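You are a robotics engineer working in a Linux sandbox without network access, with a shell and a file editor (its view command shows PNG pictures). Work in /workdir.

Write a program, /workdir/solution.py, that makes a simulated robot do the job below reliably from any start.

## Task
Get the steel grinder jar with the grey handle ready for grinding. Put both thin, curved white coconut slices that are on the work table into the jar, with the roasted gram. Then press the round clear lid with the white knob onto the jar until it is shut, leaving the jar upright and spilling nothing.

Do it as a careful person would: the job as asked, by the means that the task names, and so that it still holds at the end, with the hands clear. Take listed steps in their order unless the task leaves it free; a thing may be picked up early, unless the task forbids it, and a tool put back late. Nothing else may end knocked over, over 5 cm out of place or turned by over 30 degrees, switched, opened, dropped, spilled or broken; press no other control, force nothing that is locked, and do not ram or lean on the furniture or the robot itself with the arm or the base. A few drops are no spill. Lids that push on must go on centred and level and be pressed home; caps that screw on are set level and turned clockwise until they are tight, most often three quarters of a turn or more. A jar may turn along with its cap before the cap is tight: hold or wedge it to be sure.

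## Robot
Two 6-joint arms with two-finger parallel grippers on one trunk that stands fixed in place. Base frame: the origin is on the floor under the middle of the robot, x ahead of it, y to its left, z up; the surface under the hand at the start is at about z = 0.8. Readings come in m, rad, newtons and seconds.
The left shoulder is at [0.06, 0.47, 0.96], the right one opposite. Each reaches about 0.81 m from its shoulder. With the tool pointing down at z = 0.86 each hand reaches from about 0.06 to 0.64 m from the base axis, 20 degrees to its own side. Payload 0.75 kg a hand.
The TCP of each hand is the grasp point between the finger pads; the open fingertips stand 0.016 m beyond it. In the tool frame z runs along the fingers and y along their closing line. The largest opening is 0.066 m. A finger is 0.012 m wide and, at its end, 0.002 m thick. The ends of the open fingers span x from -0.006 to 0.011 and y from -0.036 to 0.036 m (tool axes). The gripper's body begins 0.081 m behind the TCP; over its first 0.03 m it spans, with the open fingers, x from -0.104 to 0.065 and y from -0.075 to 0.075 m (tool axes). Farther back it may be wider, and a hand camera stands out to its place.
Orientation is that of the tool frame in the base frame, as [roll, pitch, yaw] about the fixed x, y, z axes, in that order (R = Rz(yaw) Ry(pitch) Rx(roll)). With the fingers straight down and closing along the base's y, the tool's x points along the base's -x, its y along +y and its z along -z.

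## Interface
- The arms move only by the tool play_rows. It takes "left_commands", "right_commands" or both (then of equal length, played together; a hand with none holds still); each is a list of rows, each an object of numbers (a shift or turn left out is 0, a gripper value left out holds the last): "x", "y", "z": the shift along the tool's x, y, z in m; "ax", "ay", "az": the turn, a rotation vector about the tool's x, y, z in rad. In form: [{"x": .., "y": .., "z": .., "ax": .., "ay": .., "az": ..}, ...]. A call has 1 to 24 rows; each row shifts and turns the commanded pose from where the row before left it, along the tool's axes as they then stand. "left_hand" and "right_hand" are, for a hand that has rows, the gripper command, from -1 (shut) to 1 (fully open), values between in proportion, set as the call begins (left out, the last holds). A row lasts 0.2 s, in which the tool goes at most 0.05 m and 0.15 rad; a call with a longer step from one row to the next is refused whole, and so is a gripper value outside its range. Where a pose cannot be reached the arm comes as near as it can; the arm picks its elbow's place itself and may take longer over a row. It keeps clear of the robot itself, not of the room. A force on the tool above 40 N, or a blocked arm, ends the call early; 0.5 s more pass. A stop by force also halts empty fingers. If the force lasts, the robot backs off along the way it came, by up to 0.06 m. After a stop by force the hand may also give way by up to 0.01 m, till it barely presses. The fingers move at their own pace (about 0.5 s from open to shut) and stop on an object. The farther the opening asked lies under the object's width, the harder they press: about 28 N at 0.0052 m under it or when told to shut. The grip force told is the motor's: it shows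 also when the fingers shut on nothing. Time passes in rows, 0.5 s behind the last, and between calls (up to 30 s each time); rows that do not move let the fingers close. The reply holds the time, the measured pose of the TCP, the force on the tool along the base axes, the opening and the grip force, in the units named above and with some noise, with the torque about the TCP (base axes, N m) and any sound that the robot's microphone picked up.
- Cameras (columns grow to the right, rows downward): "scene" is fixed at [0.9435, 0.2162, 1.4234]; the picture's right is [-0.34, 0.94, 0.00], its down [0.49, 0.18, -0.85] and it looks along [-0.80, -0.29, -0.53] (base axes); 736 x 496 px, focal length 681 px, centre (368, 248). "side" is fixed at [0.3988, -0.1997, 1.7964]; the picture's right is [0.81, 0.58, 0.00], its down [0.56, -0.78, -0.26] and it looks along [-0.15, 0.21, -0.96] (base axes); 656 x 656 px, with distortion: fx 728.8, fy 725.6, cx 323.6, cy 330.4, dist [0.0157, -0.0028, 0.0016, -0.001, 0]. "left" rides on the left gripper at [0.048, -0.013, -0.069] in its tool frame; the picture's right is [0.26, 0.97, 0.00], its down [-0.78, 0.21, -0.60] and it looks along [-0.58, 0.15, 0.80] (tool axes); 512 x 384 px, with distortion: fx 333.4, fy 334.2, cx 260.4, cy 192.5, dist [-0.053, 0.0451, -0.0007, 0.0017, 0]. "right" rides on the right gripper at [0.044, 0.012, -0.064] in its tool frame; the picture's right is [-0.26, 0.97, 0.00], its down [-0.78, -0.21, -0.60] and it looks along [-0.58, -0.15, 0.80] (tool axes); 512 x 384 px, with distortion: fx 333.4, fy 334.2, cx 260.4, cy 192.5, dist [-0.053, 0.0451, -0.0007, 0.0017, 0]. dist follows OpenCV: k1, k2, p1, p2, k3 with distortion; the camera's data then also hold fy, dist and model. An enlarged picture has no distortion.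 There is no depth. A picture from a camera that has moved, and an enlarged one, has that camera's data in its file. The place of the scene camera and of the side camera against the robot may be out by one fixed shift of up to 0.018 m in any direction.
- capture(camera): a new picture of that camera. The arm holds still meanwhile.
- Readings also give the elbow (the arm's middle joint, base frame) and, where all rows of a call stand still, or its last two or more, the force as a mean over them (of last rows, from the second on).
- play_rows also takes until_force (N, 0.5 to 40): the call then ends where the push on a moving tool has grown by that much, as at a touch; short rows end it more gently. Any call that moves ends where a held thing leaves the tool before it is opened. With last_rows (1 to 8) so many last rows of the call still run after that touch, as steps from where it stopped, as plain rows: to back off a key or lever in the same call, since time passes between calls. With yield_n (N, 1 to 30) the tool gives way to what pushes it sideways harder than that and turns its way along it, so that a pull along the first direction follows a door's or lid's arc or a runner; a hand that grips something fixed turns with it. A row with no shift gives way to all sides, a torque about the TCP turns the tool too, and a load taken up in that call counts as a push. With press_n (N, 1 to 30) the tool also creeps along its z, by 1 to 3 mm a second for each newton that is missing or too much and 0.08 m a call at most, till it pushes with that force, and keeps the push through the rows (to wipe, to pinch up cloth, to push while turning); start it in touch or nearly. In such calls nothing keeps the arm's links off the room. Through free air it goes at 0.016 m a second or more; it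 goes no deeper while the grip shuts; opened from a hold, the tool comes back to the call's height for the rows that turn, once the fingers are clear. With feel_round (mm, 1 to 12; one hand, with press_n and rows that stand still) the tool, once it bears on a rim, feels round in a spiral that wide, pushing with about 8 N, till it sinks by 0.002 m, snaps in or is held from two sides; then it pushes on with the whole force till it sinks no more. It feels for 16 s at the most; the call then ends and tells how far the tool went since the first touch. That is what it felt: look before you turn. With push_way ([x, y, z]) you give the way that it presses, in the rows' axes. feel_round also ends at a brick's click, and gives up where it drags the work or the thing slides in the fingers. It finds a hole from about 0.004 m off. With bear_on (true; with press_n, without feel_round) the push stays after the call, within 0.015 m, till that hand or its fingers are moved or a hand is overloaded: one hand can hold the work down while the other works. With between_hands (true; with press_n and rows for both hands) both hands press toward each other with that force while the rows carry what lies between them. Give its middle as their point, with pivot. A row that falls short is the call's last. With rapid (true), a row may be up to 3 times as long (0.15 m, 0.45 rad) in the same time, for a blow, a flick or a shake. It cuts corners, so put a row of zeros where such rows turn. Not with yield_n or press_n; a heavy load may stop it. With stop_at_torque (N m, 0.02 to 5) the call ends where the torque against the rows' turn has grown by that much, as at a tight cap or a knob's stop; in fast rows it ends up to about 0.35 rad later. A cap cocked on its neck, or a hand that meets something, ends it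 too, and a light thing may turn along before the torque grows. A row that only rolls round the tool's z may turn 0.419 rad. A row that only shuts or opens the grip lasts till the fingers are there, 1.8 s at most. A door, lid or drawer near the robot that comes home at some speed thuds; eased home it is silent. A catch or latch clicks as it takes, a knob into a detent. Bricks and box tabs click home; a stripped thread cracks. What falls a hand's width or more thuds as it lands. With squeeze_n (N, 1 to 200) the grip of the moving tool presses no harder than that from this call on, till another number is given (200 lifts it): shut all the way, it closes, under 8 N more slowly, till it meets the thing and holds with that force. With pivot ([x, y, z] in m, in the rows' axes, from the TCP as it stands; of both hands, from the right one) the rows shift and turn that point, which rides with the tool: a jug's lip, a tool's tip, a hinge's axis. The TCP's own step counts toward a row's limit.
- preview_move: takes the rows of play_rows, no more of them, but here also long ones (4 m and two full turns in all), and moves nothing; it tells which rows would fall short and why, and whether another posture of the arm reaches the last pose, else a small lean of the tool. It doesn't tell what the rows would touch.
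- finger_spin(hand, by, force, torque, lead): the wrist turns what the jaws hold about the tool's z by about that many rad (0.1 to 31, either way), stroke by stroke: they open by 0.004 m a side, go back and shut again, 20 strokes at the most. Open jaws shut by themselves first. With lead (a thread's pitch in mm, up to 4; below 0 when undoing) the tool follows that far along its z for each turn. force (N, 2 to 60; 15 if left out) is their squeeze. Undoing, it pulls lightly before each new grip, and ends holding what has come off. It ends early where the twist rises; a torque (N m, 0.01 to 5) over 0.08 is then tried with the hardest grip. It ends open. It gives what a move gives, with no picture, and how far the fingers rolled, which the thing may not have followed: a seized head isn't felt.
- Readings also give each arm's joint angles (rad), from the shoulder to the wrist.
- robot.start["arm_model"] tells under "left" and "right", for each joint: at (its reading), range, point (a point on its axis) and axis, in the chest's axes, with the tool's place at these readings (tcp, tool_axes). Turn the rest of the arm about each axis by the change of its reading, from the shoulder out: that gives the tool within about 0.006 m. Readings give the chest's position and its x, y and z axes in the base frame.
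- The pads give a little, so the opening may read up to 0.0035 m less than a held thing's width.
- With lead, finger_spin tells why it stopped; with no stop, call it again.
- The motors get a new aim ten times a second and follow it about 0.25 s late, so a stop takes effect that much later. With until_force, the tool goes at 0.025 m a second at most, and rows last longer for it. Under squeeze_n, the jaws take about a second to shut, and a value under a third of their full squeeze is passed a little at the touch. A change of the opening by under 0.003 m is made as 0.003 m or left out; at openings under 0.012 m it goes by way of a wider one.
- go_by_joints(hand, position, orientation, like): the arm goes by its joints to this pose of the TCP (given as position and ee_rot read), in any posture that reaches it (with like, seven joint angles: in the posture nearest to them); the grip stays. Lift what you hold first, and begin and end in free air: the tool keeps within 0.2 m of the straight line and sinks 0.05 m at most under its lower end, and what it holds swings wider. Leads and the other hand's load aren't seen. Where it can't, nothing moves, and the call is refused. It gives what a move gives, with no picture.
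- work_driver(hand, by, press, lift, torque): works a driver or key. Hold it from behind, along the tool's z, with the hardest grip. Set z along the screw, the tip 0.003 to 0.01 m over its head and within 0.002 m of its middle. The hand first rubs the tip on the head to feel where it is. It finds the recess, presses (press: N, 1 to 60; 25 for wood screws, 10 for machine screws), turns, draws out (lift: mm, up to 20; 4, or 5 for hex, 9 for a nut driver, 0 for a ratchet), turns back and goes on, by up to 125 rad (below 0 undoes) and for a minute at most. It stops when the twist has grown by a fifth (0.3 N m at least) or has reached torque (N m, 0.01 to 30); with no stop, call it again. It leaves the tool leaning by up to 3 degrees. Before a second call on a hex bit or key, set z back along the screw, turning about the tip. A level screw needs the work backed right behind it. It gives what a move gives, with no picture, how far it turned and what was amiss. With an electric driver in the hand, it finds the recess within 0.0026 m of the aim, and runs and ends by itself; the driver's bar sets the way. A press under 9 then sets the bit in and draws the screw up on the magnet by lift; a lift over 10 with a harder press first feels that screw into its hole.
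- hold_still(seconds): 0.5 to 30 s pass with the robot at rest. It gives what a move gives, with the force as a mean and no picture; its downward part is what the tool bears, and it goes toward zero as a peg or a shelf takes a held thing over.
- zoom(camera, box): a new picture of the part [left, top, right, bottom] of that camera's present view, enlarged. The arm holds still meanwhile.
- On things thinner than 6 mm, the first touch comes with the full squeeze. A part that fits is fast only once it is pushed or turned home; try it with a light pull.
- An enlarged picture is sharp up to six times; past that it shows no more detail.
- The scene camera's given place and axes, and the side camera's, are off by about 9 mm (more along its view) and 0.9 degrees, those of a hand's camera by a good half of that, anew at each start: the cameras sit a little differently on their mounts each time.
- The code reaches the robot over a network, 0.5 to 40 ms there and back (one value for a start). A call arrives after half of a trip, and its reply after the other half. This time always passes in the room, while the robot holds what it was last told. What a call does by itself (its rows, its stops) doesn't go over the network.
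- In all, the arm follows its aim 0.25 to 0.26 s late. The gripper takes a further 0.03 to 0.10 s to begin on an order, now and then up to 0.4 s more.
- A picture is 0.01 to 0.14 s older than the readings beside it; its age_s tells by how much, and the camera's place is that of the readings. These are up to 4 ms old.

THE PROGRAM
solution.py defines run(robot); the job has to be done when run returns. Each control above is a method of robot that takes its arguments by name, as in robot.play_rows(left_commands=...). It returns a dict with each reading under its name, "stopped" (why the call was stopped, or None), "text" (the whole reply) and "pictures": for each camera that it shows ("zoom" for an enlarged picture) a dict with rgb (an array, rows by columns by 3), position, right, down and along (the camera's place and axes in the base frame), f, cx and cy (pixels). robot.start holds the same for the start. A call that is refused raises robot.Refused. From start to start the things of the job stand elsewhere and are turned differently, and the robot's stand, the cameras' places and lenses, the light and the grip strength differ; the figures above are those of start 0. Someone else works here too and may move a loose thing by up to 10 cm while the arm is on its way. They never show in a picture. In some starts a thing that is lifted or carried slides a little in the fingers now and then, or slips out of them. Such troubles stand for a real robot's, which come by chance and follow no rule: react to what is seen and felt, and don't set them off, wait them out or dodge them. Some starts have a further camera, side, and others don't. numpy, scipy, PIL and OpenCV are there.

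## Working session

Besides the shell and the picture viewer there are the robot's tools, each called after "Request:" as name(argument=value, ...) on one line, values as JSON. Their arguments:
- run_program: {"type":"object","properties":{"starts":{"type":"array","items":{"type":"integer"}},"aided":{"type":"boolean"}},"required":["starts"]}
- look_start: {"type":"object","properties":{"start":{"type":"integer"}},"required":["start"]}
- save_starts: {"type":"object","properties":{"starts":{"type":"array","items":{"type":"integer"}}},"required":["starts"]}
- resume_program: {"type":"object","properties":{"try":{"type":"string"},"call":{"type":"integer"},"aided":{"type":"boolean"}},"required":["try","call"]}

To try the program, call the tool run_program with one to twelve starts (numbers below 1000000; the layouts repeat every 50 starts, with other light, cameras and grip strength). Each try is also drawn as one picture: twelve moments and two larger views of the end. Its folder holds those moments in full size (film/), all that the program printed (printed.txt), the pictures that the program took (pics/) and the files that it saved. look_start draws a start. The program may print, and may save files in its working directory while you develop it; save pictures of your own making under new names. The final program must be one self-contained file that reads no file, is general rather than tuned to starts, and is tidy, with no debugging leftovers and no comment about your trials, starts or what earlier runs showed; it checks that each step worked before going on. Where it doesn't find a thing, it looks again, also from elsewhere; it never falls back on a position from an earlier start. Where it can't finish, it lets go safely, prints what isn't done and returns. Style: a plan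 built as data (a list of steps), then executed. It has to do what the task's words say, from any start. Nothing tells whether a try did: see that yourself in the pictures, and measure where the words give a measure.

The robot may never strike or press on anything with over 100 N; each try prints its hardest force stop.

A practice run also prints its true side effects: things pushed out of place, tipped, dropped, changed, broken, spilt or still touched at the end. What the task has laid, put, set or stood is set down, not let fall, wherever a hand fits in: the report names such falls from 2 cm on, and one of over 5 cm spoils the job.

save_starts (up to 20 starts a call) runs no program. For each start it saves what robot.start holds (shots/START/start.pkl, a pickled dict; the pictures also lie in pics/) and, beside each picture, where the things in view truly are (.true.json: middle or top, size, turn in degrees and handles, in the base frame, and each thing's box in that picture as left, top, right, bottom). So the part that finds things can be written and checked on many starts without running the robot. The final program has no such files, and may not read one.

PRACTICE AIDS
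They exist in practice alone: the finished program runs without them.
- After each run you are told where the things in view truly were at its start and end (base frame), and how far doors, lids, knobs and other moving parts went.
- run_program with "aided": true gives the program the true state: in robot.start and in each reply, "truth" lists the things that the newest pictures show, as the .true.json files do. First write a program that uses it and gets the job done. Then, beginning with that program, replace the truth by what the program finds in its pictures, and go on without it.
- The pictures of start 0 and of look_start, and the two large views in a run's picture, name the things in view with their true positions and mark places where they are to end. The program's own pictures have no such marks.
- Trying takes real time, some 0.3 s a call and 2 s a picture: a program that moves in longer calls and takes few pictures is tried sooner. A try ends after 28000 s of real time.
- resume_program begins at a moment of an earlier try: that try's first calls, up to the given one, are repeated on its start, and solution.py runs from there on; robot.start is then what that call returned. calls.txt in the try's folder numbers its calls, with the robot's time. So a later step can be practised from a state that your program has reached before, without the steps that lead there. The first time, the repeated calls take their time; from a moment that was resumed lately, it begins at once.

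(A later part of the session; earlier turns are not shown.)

```bash
cd /workdir && cat dev/src/5_detect.py dev/src/6_plan.py
```

```text
# ---------------------------------------------------------------------------- finding things

def whiteness(rgb):
    return np.log(rgb[..., 1] + rgb[..., 2] + 20)


def blueness(rgb):
    return np.log((rgb[..., 2] + 12) / (rgb[..., 0] + 12))


@dataclass(frozen=True)
class Band:
    """A level ring on a round thing that stands out from what lies on both sides of it."""
    radius: float
    height: float       # over the thing's foot
    width: float
    shade: object       # what it has more of than its surroundings
    contrast: float     # the least that counts


JAR_RIM = Band(0.0565, 0.1022, 0.004, blueness, 0.08)
LID_RING = Band(0.0541, 0.0087, 0.0096, whiteness, 0.12)


def search_band(views, band, grid, foot=TABLE):
    """The best place on the grid for a band's middle, and the share of its edges that show there."""
    pad = int((band.radius + band.width) / grid.step) + 2
    wide = Grid(tuple(np.add(grid.box, np.array([-1, -1, 1, 1]) * pad * grid.step)), grid.step)
    votes = np.zeros((3,) + wide.size[::-1], np.float32)
    for view in views:
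        rgb, seen = view.from_above(wide, foot + band.height)
        shade = cv2.GaussianBlur(band.shade(rgb), (0, 0), 0.7)
        slope = np.array(np.gradient(shade)[::-1])
        votes[:2] += seen * slope / (np.hypot(*slope) + band.contrast / 5)
        votes[2] += seen
    offsets = np.stack(np.meshgrid(*[np.arange(-pad, pad + 1) * grid.step] * 2))
    radii = np.hypot(*offsets) + 1e-9
    inner, outer = (np.exp(-((radii - band.radius - side * band.width / 2) / grid.step) ** 2) for side in (-1, 1))
    total = (inner + outer).sum()
    agree = sum(cv2.filter2D(votes[axis], -1, (inner - outer) * offsets[axis] / radii / total) for axis in (0, 1))
    shown = cv2.filter2D(votes[2], -1, (inner + outer) / total)
    score = (agree / np.maximum(shown + 0.1, min(0.5 * len(views), 1.5)))[pad:-pad, pad:-pad]
    best = np.unravel_index(score.argmax(), score.shape)
    return grid.xy(best[::-1]), float(score[best])


def trace_band(view, band, pose, span):
    """The rays to the middle line of a band, looked for within `span` of where `pose` puts it."""
    step = 0.0002
    half = round(band.width / 2 / step)
    flank = min(half, 10)
    reach = round(span / step) + half + flank
    outward = direction(np.linspace(0, 2 * np.pi, 180, endpoint=False))
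    radii = band.radius + step * np.arange(-reach, reach + 1)
    pixels = view.pixels(place(pose, outward[:, None] * radii[:, None] + UP * band.height)).astype(np.float32)
    shade = band.shade(cv2.remap(cv2.GaussianBlur(view.rgb, (0, 0), 0.7), pixels, None, cv2.INTER_LINEAR))
    clear = cv2.remap(view.clear, pixels, None, cv2.INTER_NEAREST).all(1)
    shade = ndimage.uniform_filter1d(shade, 3, 0, mode="wrap")
    rise = ndimage.correlate1d(shade, np.r_[-np.ones(flank), 0, np.ones(flank)] / flank, 1)
    up, down = rise[:, flank:-flank - 2 * half], -rise[:, flank + 2 * half:-flank]
    best = np.sqrt(np.maximum(up, 0) * np.maximum(down, 0)).argmax(1)
    rows = np.arange(len(best))
    good = clear & (np.minimum(up, down)[rows, best] > band.contrast) & (best > 0) & (best < up.shape[1] - 1)
    return view.rays(pixels[rows, best + half + flank][good]) @ view.pose[:3, :3].T


def off_circle(eye, rays, pose, radius, height):
    """How far outside a circle of a thing the rays pass."""
    eye, rays = place(np.linalg.inv(pose), eye), rays @ pose[:3, :3]
    return np.linalg.norm(eye[:2] + rays[:, :2] * (height - eye[2]) / rays[:, 2:], axis=1) - radius


def fit_band(views, band, pose, free=2, spans=(0.005, 0.002)):
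    """The pose of a band's thing, refined from `pose`; None if it isn't there.

    Of x, y, z and the two tilts, the first `free` may change.
    """
    scale = np.array([0.001, 0.001, 0.001, 0.02, 0.02])[:free]
    for span in spans:
        traces = [(view.pose[:3, 3], trace_band(view, band, pose, span)) for view in views]
        if sum(len(rays) for _, rays in traces) < 45:
            return None

        def moved(change):
            return nudge(np.r_[change, np.zeros(6 - free)], pose[:3, 3]) @ pose

        def misses(change):
            return np.concatenate([off_circle(eye, rays, moved(change), band.radius, band.height)
                                   for eye, rays in traces] + [0.00002 * change / scale])

        fit = least_squares(misses, np.zeros(free), loss="cauchy", f_scale=0.0004, x_scale=scale)
        pose = moved(fit.x)
    return pose if (np.abs(fit.fun[:-free]) < 0.0008).sum() >= 45 else None


def find_standing(views, band, grid, foot=TABLE, free=2):
    centre, score = search_band(views, band, grid, foot)
    return fit_band(views, band, frame(position=[*centre, foot]), free) if score > 0.2 else None


def cylinder(*sections):
    """Corner points round the z axis, from (radius, height) pairs."""
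    outward = direction(np.linspace(0, 2 * np.pi, 24, endpoint=False))
    return np.vstack([outward * radius + UP * height for radius, height in sections])


def box(xs, ys, zs):
    return np.array([(x, y, z) for x in xs for y in ys for z in zs])


GRAM = TABLE + 0.054        # the top of the gram in the jar
SPINDLE = TABLE + 0.063     # the top of the spindle in its middle
SEAT = 0.0995               # of the lid's foot over the jar's, before it is pressed home
JAR_BODY = cylinder((0.066, 0.0), (0.066, 0.014), (0.059, 0.104))
JAR_HANDLE = box((0.05, 0.124), (-0.014, 0.014), (0.0, 0.113))
LID_BODY = cylinder((0.06, 0.0), (0.06, 0.01), (0.016, 0.047))


def find_jar(views, grid):
    """The pose of the jar's foot, with x toward its handle, or None."""
    jar = find_standing(views, JAR_RIM, grid)
    if jar is None:
        return None
    angles = np.radians(np.arange(0, 360, 2))
    top = direction(angles)[:, None] * np.linspace(0.066, 0.1, 12)[:, None] + jar[:3, 3] + UP * 0.111
    pale, count = np.zeros(len(angles)), np.zeros(len(angles))
    for view in views:
        pixels = view.pixels(top).astype(np.float32)
        clear = cv2.remap(view.clear, pixels, None, cv2.INTER_NEAREST)
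        rgb = cv2.remap(view.rgb, pixels, None, cv2.INTER_LINEAR)
        table = view.rgb[view.clear > 0]
        grey = np.minimum(blueness(rgb) - np.median(blueness(table)), whiteness(rgb) - np.median(whiteness(table)))
        pale += (np.clip(grey, -0.1, 0.2) * clear).mean(1)
        count += clear.mean(1)
    pale = ndimage.gaussian_filter1d(pale / (count + 0.2), 2, mode="wrap")
    return frame(turn(UP * angles[pale.argmax()]), jar[:3, 3])


def paleness(views, grid, height, hidden=()):
    """How much paler than its surroundings each place is; views with glare on it count less."""
    total, weights = np.zeros((2,) + grid.size[::-1])
    for view in views:
        clear = view.clear
        for body in hidden:
            clear = clear & view.without(body, 0.006)
        rgb, seen = view.from_above(grid, height, clear)
        if seen.any():
            shade = cv2.GaussianBlur(whiteness(rgb), (0, 0), 0.0008 / grid.step)
            shade = np.where(seen, shade, masked_blur(shade, seen, 0.008 / grid.step))
            coarse = cv2.resize(shade, None, fx=grid.step / 0.003, fy=grid.step / 0.003, interpolation=cv2.INTER_AREA)
            around = cv2.resize(ndimage.median_filter(coarse, 13), grid.size)
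            weight = seen * np.exp(-3 * (around - np.median(around[seen])).clip(-0.5, 1.5))
            total, weights = total + weight * (shade - around), weights + weight
    return total / np.maximum(weights, 1e-6)


@dataclass
class Slice:
    """A coconut slice on the table, as an arc."""
    centre: np.ndarray
    radius: float
    facing: float       # the angle from the arc's centre to its middle
    length: float
    width: float
    paleness: float

    @classmethod
    def through(cls, spots, pale):
        """The arc that fits these spots best."""
        mean = spots.mean(0)
        along, across = np.linalg.svd(spots - mean, full_matrices=False)[2]
        bend = np.polyfit((spots - mean) @ along, (spots - mean) @ across, 2)[0]

        def misses(centre):
            radii = np.linalg.norm(spots - centre, axis=1)
            return radii - radii.mean()

        centre = least_squares(misses, mean + 0.03 * np.sign(bend) * across, x_scale=0.01, max_nfev=30).x
        arms = (spots - centre) @ [1, 1j]
        facing, radius = np.angle(arms.mean()), np.abs(arms).mean()
        angles = np.angle(arms * np.exp(-1j * facing))
        return cls(centre, radius, facing, np.sqrt(12) * radius * angles.std(), np.sqrt(12) * np.abs(arms).std(), pale)

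    def at(self, way):
        """The point so far along the arc from its middle, and the arc's heading there."""
        angle = self.facing + way / self.radius
        return np.r_[self.centre, TABLE] + self.radius * direction(angle), angle + np.pi / 2

    @property
    def middle(self):
        return self.at(0.0)[0]

    @property
    def line(self):
        return np.array([self.at(way)[0] for way in np.linspace(-0.5, 0.5, 13) * self.length])


def blobs(mask, grid, least, most):
    """The connected parts of a mask whose area lies between these limits."""
    count, labels, stats, _ = cv2.connectedComponentsWithStats(
        cv2.morphologyEx(mask.astype(np.uint8), cv2.MORPH_OPEN, np.ones((3, 3))))
    return [np.nonzero(labels == label) for label in range(1, count)
            if least < stats[label, cv2.CC_STAT_AREA] * grid.step ** 2 < most]


def find_slices(views, grid, hidden):
    """The pale, thin, curved things that lie by themselves on the table, the palest first."""
    pale = paleness(views, grid, TABLE + 0.004, hidden)
    found = []
    for level in (0.35, 0.25, 0.5, 0.18):
        for blob in blobs(pale > level, grid, 200e-6, 750e-6):
            arc = Slice.through(grid.xy(np.transpose(blob[::-1])), float(np.median(pale[blob])))
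            solid = len(blob[0]) * grid.step ** 2 > 0.75 * arc.length * arc.width
            shaped = 0.012 < arc.radius < 0.058 and 0.038 < arc.length < 0.068 and 0.0045 < arc.width < 0.012
            if solid and shaped and all(apart(arc.middle, old.middle) > 0.008 for old in found):
                distance = cKDTree(arc.line[:, :2]).query(grid.points(), distance_upper_bound=0.022)[0]
                unrest = np.median(np.abs(pale[(distance > 0.009) & (distance < 0.022)]))
                if arc.paleness > max(0.33, 3.5 * unrest):
                    found.append(arc)
    return sorted(found, key=lambda arc: -arc.paleness)


def shows_slice(view, arc):
    """Whether a picture from close by still shows something pale where a slice was."""
    pixels = view.pixels(arc.line[2:-2] + UP * 0.004).astype(np.float32)
    clear = cv2.remap(view.clear, pixels[None], None, cv2.INTER_NEAREST)[0] > 0
    shade = whiteness(cv2.remap(view.rgb, pixels[None], None, cv2.INTER_LINEAR))[0]
    table = np.percentile(whiteness(view.rgb[view.clear > 0]), 30)
    return not clear.any() or np.percentile(shade[clear], 25) > table + 0.25


def slices_in_jar(view, jar):
    """How many slices lie on the gram, and the spots that they cover, in the jar's frame."""
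    grid = Grid.around(jar[:2, 3], 0.056, 0.0005)
    rgb, seen = view.from_above(grid, GRAM + 0.004)
    offsets = grid.points() - jar[:2, 3]
    radii = np.linalg.norm(offsets, axis=-1)
    seen &= (radii < 0.048) & (radii > 0.009)
    shade = cv2.GaussianBlur(blueness(rgb) + 0.3 * whiteness(rgb), (0, 0), 1.5)
    slope = least_squares(lambda plane: (shade - offsets @ plane[:2] - plane[2])[seen][::7], np.zeros(3), loss="soft_l1",
                          f_scale=0.05).x
    shade = np.where(seen, shade - offsets @ slope[:2] - slope[2], 0).astype(np.float32)
    bars = np.zeros_like(shade)
    for angle in np.linspace(0, np.pi, 12, endpoint=False):
        end = np.round(14 * direction(angle)[:2]).astype(int)
        bar = cv2.line(np.zeros((33, 33), np.uint8), (16 - end).tolist(), (16 + end).tolist(), 1, 3)
        bars = np.maximum(bars, cv2.morphologyEx(shade, cv2.MORPH_OPEN, bar))
    parts = blobs(bars > 0.17, grid, 100e-6, 1.0)
    count = sum(1 + (len(part[0]) * grid.step ** 2 > 560e-6) for part in parts)
    spots = np.vstack([np.zeros((0, 2))] + [grid.xy(np.transpose(part[::-1])[::10]) for part in parts])
    return count, place(np.linalg.inv(jar), np.c_[spots, np.full(len(spots), GRAM)])


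# ------------------------------------------------------------------------ choosing hand poses

PITCHES = np.radians([0, -10, 10, -20, 20, -30, 30])
HEADINGS = np.radians(np.arange(0, 360, 15))
NO_POINTS = np.zeros((0, 3))
SLICE_OPENING = 0.022
LID_OPENING = 0.055
KNOB = np.array([0.0, 0.0, 0.045])      # where the TCP grips the lid, from the lid's foot
ROOM = 0.006                            # the least that the hand keeps from the things


@dataclass(frozen=True)
class Option:
    """A pose of the hand for some purpose; the more awkward, the more it costs."""
    cost: float
    pose: np.ndarray
    pitch: float = 0.0
    opening: float = OPEN


@dataclass(frozen=True)
class Load:
    """A thing in the fingers."""
    pitch: float
    foot: np.ndarray        # the point that it stands on, in the tool frame
    points: np.ndarray      # its outline, in the tool frame


@lru_cache
def hand_surface(opening):
    """Points all over the fingers, the camera and the gripper's body."""
    sections = [finger_corners(side, opening).reshape(-1, 4, 3) for side in (-1, 1)]
    fingers = [np.linspace(finger[:-1], finger[1:], 6).reshape(-1, 3) for finger in sections]
    parts = [box(np.linspace(back, front, 8), np.linspace(-half, half, round(half / 0.005)), (z, z - 0.015, z - 0.03))
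             for back, front, half, z in HAND_PARTS]
    return np.vstack(fingers + parts)


def clearance(points, jar, lid=None):
    """The least distance from these points to the jar and the lid."""
    def over(sideways, upward):
        return np.hypot(np.maximum(sideways, 0), np.maximum(upward, 0)).min()

    x, y, z = place(np.linalg.inv(jar), points).T
    radius = np.hypot(x, y)
    least = min(over(np.abs(radius - 0.056) - 0.004, z - 0.104), over(radius - 0.066, z - 0.04),
                over(np.maximum(np.abs(x - 0.089) - 0.036, np.abs(y) - 0.016), z - 0.113))
    if lid is not None:
        x, y, z = place(np.linalg.inv(lid), points).T
        least = min(least, over(np.hypot(x, y) - 0.06, z - 0.02), over(np.hypot(x, y) - 0.016, z - 0.047))
    return least


def slice_grasps(arc):
    """Grasps across a slice. It is so thin that only upright fingers, their tips on the table, can lift it."""
    for way, flip, skew in product((0.0, -0.005, 0.005, -0.01, 0.01), (0.0, np.pi), np.radians([0, -10, 10, -20, 20])):
        point, heading = arc.at(way)
        pose = hand_pose(point, heading + flip + skew, point=FINGERTIP)
        yield Option(150 * abs(way) + 6 * abs(skew), pose, 0.0, SLICE_OPENING)


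def drag_grasps(arc):
    """Leaning grasps, across a slice or from end to end, by which it can be dragged."""
    middle, along = arc.at(0.0)
    chord = (arc.line[0] + arc.line[-1]) / 2
    for pitch, flip, skew in product(PITCHES, (0.0, np.pi), np.radians([0, -12, 12])):
        corner = FINGERTIP + [0.003 * np.sign(pitch), 0.0, 0.0]
        lift, cost = UP * 0.002 * abs(np.sin(pitch)), 5 * abs(pitch) + 8 * abs(skew)
        yield Option(cost, hand_pose(middle + lift, along + flip + skew, pitch, point=corner), pitch, SLICE_OPENING)
        yield Option(cost + 1, hand_pose(chord + lift, along + np.pi / 2 + flip + skew, pitch, point=corner), pitch)


def slice_drops(jar, outline, taken):
    """Poses that hold a slice just over the gram, if possible beside the spindle and the `taken` spots."""
    taken = cKDTree(place(jar, np.vstack([taken, np.zeros(3)]))[:, :2])
    lowest = np.vstack([outline] + [finger_corners(side, SLICE_OPENING)[:4] for side in (-1, 1)])
    for heading, ahead, aside in product(HEADINGS, (0.0, -0.008, 0.008), (0.0, -0.012, 0.012, -0.02, 0.02)):
        point = jar[:3, 3] + ahead * direction(heading) + aside * direction(heading + np.pi / 2)
        distances = taken.query(place(hand_pose(point, heading, point=FINGERTIP), outline)[:, :2])[0]
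        overlap = np.mean(np.clip(1.5 - distances / 0.011, 0, 1))
        for pitch, roll in product(PITCHES, np.radians([0, 10, 18] if aside else [0]) * np.sign(aside)):
            pose = hand_pose(point, heading, pitch, roll, FINGERTIP)
            x, y, z = (place(pose, lowest) - jar[:3, 3]).T
            height = np.max(np.where(np.hypot(x, y) < 0.012, SPINDLE, GRAM) - TABLE + 0.007 - z)
            cost = 4 * abs(pitch) + 3 * abs(roll) + 6 * overlap
            yield Option(cost, shifted(pose, UP * height), pitch, SLICE_OPENING)


def knob_grasps(lid, pitches):
    """Grasps on the knob of a lid at this pose; leaning toward the camera spoils its view."""
    for heading, pitch in product(HEADINGS, pitches):
        pose = lid @ hand_pose(KNOB, heading, pitch, point=(0.002, 0.0, 0.0))
        yield Option(3 * abs(pitch) + 10 * max(pitch, 0), pose, pitch, LID_OPENING)


def viewpoints(target, distance, slant, pitch):
    """Poses from which the hand's camera sees a target at this distance and slant from above."""
    for heading in HEADINGS:
        eye = target + distance * (UP * np.cos(slant) - direction(heading) * np.sin(slant))
        yield Option(distance * 10 + slant * 5, hand_pose(eye, heading, pitch, point=CAMERA), pitch)


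def cheapest(arm, options, jar, lid=None, load=NO_POINTS):
    """The cheapest option that an arm can come down to clear of jar and lid, or None."""
    twist, ranked = arm.twist(arm.pose), []
    for option in options:
        stretch = np.linalg.norm(arm.wrist(option.pose) + UP * 0.02)
        if stretch < WRIST_REACH - 0.003 and abs(arm.twist(option.pose)) < 2.9:
            strain = 40 * max(stretch - 0.565, 0) + 0.2 * abs(arm.twist(option.pose) - twist)
            ranked.append(replace(option, cost=option.cost + strain))
    best = None
    for option in sorted(ranked, key=lambda option: option.cost):
        if best and option.cost >= best.cost:
            break
        body = np.vstack([hand_surface(option.opening), load])
        if clearance(place(option.pose, body), jar, lid) > ROOM:
            way = arm.way_up(option.pose)
            room = clearance(np.vstack([place(pose, body) for pose in way]), jar, lid)
            cost = option.cost + 400 * max(0.013 - room, 0)
            if room > ROOM and (not best or cost < best.cost):
                if arm.joints_for(way[0]) is not None and arm.joints_for(way[-1]) is not None:
                    best = replace(option, cost=cost)
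    return best
```

```bash
cd /workdir && cat dev/dbg.py dev/e11.py dev/lg.sh dev/sm.sh dev/vl.py dev/build.sh; cat dev/src/2_view.py
```

```text
# ==== dev wrapper
import pickle, time
np.set_printoptions(linewidth=200, suppress=True, precision=4)
_LOG=open('log.txt','w'); _V=[]; _ST={'truth':None,'last':{},'t':0}
def _log(*a): print('%6.1f #%d'%(_ST['t'],_ST.get('n',0)),*a,file=_LOG,flush=True)
def _mm(x): return (np.asarray(x)*1e3).round(1)
def _wrap(cls,name,post):
    f=getattr(cls,name) if cls else globals()[name]
    def g(*a,**k):
        t=time.process_time()
        try: r=f(*a,**k)
        except Trouble as e: _log('!!',name,e); raise
        post(r,time.process_time()-t,*a,**k); return r
    if cls: setattr(cls,name,g)
    else: globals()[name]=g
def _truth(rep):
    for t in rep.get('truth') or []:
        if t['name'] in('coconut slice','jar spindle','grinder jar lid'):
            k=t['name']+str(t.get('size',[0])[0] if t['name']=='coconut slice' else ''); c=np.array(t['centre']); o=_ST['last'].get(k)
            if o is None or np.abs(o[0]-c).max()>0.0009 or o[1]!=t.get('tilt'):
                _ST['last'][k]=(c,t.get('tilt')); _log('      truth',k,c,t.get('tilt'),t.get('yaw'))
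def _note(r,dt,arm,rep):
    _ST['t']=rep['t']; ex=[l for l in rep['text'].split('\n') if not l.startswith(('left','right','chest','t:','stops so far','stopped'))]
    _log('    ',arm.name[0],_mm(arm.pose[:3,3]),'F',arm.force,'w',arm.opening,'g',rep[arm.name+'_finger_force'],rep.get('stopped') or '',ex or ''); _truth(rep)
_wrap(Arm,'note',_note)
def _look(v,dt,job,arm,points=None):
    v.truth=dict(_ST['last']); _V.append(v); _log('look',len(_V)-1,arm.name,'' if points is None else 'zoom %.1f'%(v.lens[0,0]/333),'matched',getattr(job.table,'matched',None),'touch',_mm(gap(arm.modelled(arm.joints,arm.errors),arm.pose)))
_wrap(Job,'look',_look)

_wrap(Job,'calibrate',lambda r,dt,job:(_V.extend(r),_log('calib %.1fs'%dt,job.table.links,np.round(np.percentile(job.table.misses,[50,100]),2))))
_wrap(Job,'survey',lambda r,dt,job:_log('survey %.1fs'%dt,'jar',_mm(job.jar[:2,3]),round(np.degrees(np.arctan2(job.jar[1,0],job.jar[0,0]))),'lid',_mm(job.lid[:3,3]),[(_mm(a.middle[:2]).tolist(),_mm([a.radius,a.length,a.width]).tolist(),round(a.paleness,2)) for a in job.slices]))
_wrap(Job,'choose_pick',lambda r,dt,job,*a:_log('pick none') if r[0] is None else _log('pick %.1fs'%dt,'open',r[1].opening,r[0].name,_mm(r[1].pose[:3,3]),'pitch',round(np.degrees(r[1].pitch)),'roll',round(np.degrees(r[1].pose[2,1])),'twist %.1f cost %.1f'%(r[0].twist(r[1].pose),r[1].cost)))
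_wrap(Job,'bring',lambda r,dt,job,arm,*a:_log('bring %.1fs'%dt,None if r is None else (_mm(r[:3,3]-job.jar[:3,3]),'pitch',round(-np.degrees(np.arcsin(r[2,0]))),'roll',round(np.degrees(r[2,1])),'twist %.1f'%arm.twist(r))))
_wrap(Job,'check_jar',lambda r,dt,job,*a:_log('jar',r,_mm(job.jar[:2,3])))
_wrap(Job,'count_slices',lambda r,dt,job:_log('count',r,len(job.taken)*2.5))
_wrap(Job,'held_lid',lambda r,dt,job,arm:_log('held lid',_mm(r[:3,3]-job.jar[:3,3]),np.degrees(r[:2,2]).round(2),'in hand',_mm(job.lid_in_hand[:3,3]),np.degrees(job.lid_in_hand[:2,2]).round(2)))
_wrap(Job,'press',lambda r,dt,job,arm:_log('pressed',job.snapped,arm.force))
_wrap(Job,'seat_lid',lambda r,dt,job,arm:_log('seated',r))
_wrap(Job,'drag_slice',lambda r,dt,job,arc:_log('dragged'))
_wrap(Job,'shut_on',lambda r,dt,job,arm,*a:_log('shut on',arm.opening,arm.squeeze))
_wrap(Job,'set_down',lambda r,dt,job,arm:_log('set down'))
_wrap(Arm,'lower',lambda r,dt,arm,p,*a:_log('lowered',_mm(gap(p,arm.pose))))
_wrap(None,'shows_slice',lambda r,dt,*a:_log('shows',r))
_wrap(None,'fit_band',lambda r,dt,v,b,p,free=2,*a:_log('  fit',len(v),'jar' if b is JAR_RIM else 'lid',free,None if r is None else (_mm(r[:3,3]),np.degrees(r[:2,2]).round(2))))
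_sij=slices_in_jar
def slices_in_jar(view,jar):
    n,sp=_sij(view,jar); view.jar=jar
    t=sum(1 for k,(c,_) in _ST['last'].items() if k.startswith('coconut') and apart(c,jar[:3,3])<0.055 and 0.85<c[2]<0.9)
    view.count=t if _ST['last'] else None
    _log('in jar: seen',n,'true',view.count,'WRONG' if _ST['last'] and n!=t else '')
    return (t if _ST['last'] and _TRUE_COUNT else n),sp
_TRUE_COUNT=False
_run=run
_REPLAY=None   # (run, call)
class _Proxy:
    def __init__(self,robot):
        self._r=robot; self.Refused=robot.Refused; self.start=robot.start; self.queue=[]
        if _REPLAY:
            D=pickle.load(open(f'/workdir/runs/{_REPLAY[0]}/replies.pkl','rb')); self.start=D[0]; self.queue=D[1:_REPLAY[1]+1]
        self.rec=[self.start]
    def __getattr__(self,name):
        def call(**k):
            r=self.queue.pop(0) if self.queue else getattr(self._r,name)(**k)
            self.rec.append(r); _ST['n']=len(self.rec)-1
            if name in('capture','zoom'): _truth(r)
            return r
        return call
def run(robot):
    robot=_Proxy(robot); t0=time.time()
    try: _run(robot)
    finally:
        _log('real time',time.time()-t0,time.strftime('%H:%M:%S'))
        pickle.dump(robot.rec,open('replies.pkl','wb'))
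        pickle.dump(dict(survey=[],extra=[dict(v.__dict__,rgb=v.rgb.astype('u1')) for v in _V],truth=robot.start.get('truth')),open('views.pkl','wb'))

def _tr(name):
    return [v for k,v in _ST['last'].items() if k.startswith(name)][0]
def _rel(arm,name):
    c,t=_tr(name); return '%s t%s w%.1f g%.0f'%(_mm(place(np.linalg.inv(arm.pose),c)).round().astype(int),t,arm.opening*1e3,arm.squeeze)
def _legs(job,arm,name,n,z):
    P=arm.pose.copy(); out=[_rel(arm,name)]
    try:
        arm.move(arm.raised(arm.pose,0.014),0.012); out.append('up14 '+_rel(arm,name))
        arm.play([arm.command]*24); out.append('wait '+_rel(arm,name))
        arm.move(arm.raised(P,z),0.02); out.append('up '+_rel(arm,name)); P=arm.pose.copy()
        arm.play([arm.command]*24); out.append('wait '+_rel(arm,name))
        for k in range(n):
            Q=P.copy()
            if k%2==0: Q[:2,3]=[0.36,arm.side*0.38]
            arm.move(Q,0.03); out.append('leg '+_rel(arm,name))
    except Trouble as e: out.append('FAIL '+str(e)[26:80])
    print(name,'#',_ST['n'],'\n   '+'\n   '.join(out)); return not out[-1].startswith('FAIL')
def _exp(robot):
    job=Job(robot); job.survey()
    for arc in sorted(job.slices,key=lambda a:-a.radius):
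        arm,g=job.choose_pick(list(slice_grasps(arc)),lambda g:(),job.lid)
        if arm is None: continue
        try: job.pinch(arm,g,arc)
        except Trouble as e: print(e); arm.rise(); continue
        job.other(arm).park(); P=arm.pose.copy()
        if _legs(job,arm,'coconut slice0.05' if arc.radius>0.027 else 'coconut slice0.04',6,0.15):
            arm.move(arm.raised(P,0.02),0.02); arm.lower(shifted(P,UP*0.002))
        job.let_go(arm)
    job.lift=lambda *a:None
    arm,g=job.take_lid(); job.other(arm).park(); P=arm.pose.copy()
    if _legs(job,arm,'grinder jar lid',8,0.14):
        arm.move(arm.raised(P,0.02),0.02); arm.lower(P)
    job.let_go(arm)
_run=_exp
#!/bin/bash
# lg.sh RUN FROM TO : log lines between two calls
awk -v a=$2 -v b=$3 '{n=substr($2,2)+0} n>=a&&n<=b' /workdir/runs/$1/log.txt | grep -v " look \|  fit " | sed "s/\['stops so far.*//" | cut -c1-150
#!/bin/bash
for r in "$@"; do echo == $r; grep "shut on\|!!\|pick\|dragged\|set down\|seated\|pressed\|WRONG\|survey\|bring\|jar False" /workdir/runs/$r/log.txt | sed "s/array//g" | cut -c1-190; python3 /workdir/dev/speck.py $r | sed 's/([^)]*, [2-5][0-9]),\? \?//g'; done
import sys,glob,pickle; sys.path.insert(0,'/workdir/dev')
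src=''.join(open(f).read() for f in sorted(glob.glob('/workdir/dev/src/*.py')))
exec(compile(src,'src','exec'))
from mont import grid as mgrid, save, truth
np.set_printoptions(linewidth=200,suppress=True,precision=4)
def mk(d):
    v=View.__new__(View); v.__dict__.update(d); v.rgb=v.rgb.astype('f4'); return v
def loadv(run):
    D=pickle.load(open(f'/workdir/runs/{run}/views.pkl','rb'))
    return [mk(d) for d in D['survey']],[mk(d) for d in D['extra']],D['truth']
def u8(a): return np.ascontiguousarray(np.clip(a,0,255).astype('u1'))
def draw(im,v,pts,col=(255,0,0),sc=1):
    for u in v.pixels(pts):
        if abs(u).max()<5000: cv2.circle(im,tuple(np.round((u+0.5)*sc-0.5).astype(int).tolist()),0,col,-1)
def circ(c,r,z,n=120): return direction(np.linspace(0,2*np.pi,n,endpoint=False))*r+[c[0],c[1],z]
#!/bin/bash
# no arg: final; "dbg": with logging wrapper; further args: more files appended
cd /workdir; cat dev/src/*.py > solution.py; for f in "$@"; do cat dev/$f.py >> solution.py; done; python3 -c "import ast;ast.parse(open('solution.py').read())"
# ---------------------------------------------------------------------------------- pictures

@dataclass
class Grid:
    """A level raster over the table; its columns run along x and its rows along y."""
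    box: tuple
    step: float

    @classmethod
    def around(cls, centre, half, step):
        return cls((centre[0] - half, centre[1] - half, centre[0] + half, centre[1] + half), step)

    @property
    def size(self):
        return tuple(round((self.box[i + 2] - self.box[i]) / self.step) + 1 for i in (0, 1))

    def xy(self, cells):
        return np.asarray(cells, float) * self.step + self.box[:2]

    def points(self):
        return self.xy(np.stack(np.meshgrid(*map(np.arange, self.size)), -1))


class View:
    """A hand camera's picture without distortion, and the camera's pose."""

    def __init__(self, picture, opening):
        self.lens = np.array([[picture["f"], 0, picture["cx"]],
                              [0, picture.get("fy", picture["f"]), picture["cy"]], [0, 0, 1.0]])
        height, width = picture["rgb"].shape[:2]
        bend = np.array(picture.get("dist", np.zeros(5)), float)
        maps = cv2.initUndistortRectifyMap(self.lens, bend, None, self.lens, (width, height), cv2.CV_32F)
        self.rgb = cv2.remap(picture["rgb"], *maps, cv2.INTER_CUBIC, borderMode=cv2.BORDER_REPLICATE)
        self.rgb = self.rgb.astype(np.float32)
        self.clear = np.zeros((height, width), np.uint8)
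        self.clear[2:-2, 2:-2] = 1
        axes = np.array([picture["right"], picture["down"], picture["along"]]).T
        self.pose = frame(turn(turn_of(axes)), picture["position"])
        self.opening = opening
        self.joints = None
        self.hand = None

    def pixels(self, points):
        local = (np.asarray(points) - self.pose[:3, 3]) @ self.pose[:3, :3]
        return local[..., :2] / np.maximum(local[..., 2:], 0.005) * self.lens.diagonal()[:2] + self.lens[:2, 2]

    def rays(self, pixels):
        """The rays through these pixels, in the camera's axes."""
        return np.c_[(pixels - self.lens[:2, 2]) / self.lens.diagonal()[:2], np.ones(len(pixels))]

    def without(self, points, margin=0.012):
        """The mask of clear pixels, less the outline of a convex body and a margin (rad) round it."""
        hull = cv2.convexHull(self.pixels(points).round().astype(np.int32))
        mask = cv2.fillConvexPoly(self.clear.copy(), hull, 0)
        return cv2.polylines(mask, [hull], True, 0, 2 * round(margin * self.lens[0, 0]) + 1)

    def mask_fingers(self):
        for side in (-1, 1):
            self.clear = self.without(place(self.hand, finger_corners(side, self.opening)))

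    def from_above(self, grid, height, clear=None, slant=1.1):
        """The picture as it falls on a level plane, and where that is seen at under `slant` from above."""
        corner = np.r_[grid.box[:2], height] - self.pose[:3, 3]
        warp = self.lens @ self.pose[:3, :3].T @ np.c_[np.eye(3)[:, :2] * grid.step, corner]
        blur = 0.4 * grid.step * self.lens[0, 0] / (self.pose[2, 3] - height)
        rgb = cv2.GaussianBlur(self.rgb, (0, 0), blur) if blur > 0.6 else self.rgb
        rgb = cv2.warpPerspective(rgb, warp, grid.size, flags=cv2.INTER_LINEAR | cv2.WARP_INVERSE_MAP)
        seen = cv2.warpPerspective(self.clear if clear is None else clear, warp, grid.size,
                                   flags=cv2.INTER_NEAREST | cv2.WARP_INVERSE_MAP)
        offset = np.linalg.norm(grid.points() - self.pose[:2, 3], axis=-1)
        return rgb, (seen > 0) & (offset < np.tan(slant) * (self.pose[2, 3] - height))


def masked_blur(image, seen, sigma):
    weight = seen.astype(np.float32)
    return (cv2.GaussianBlur(image * weight, (0, 0), sigma)
            / np.maximum(cv2.GaussianBlur(weight, (0, 0), sigma), 1e-3))
```

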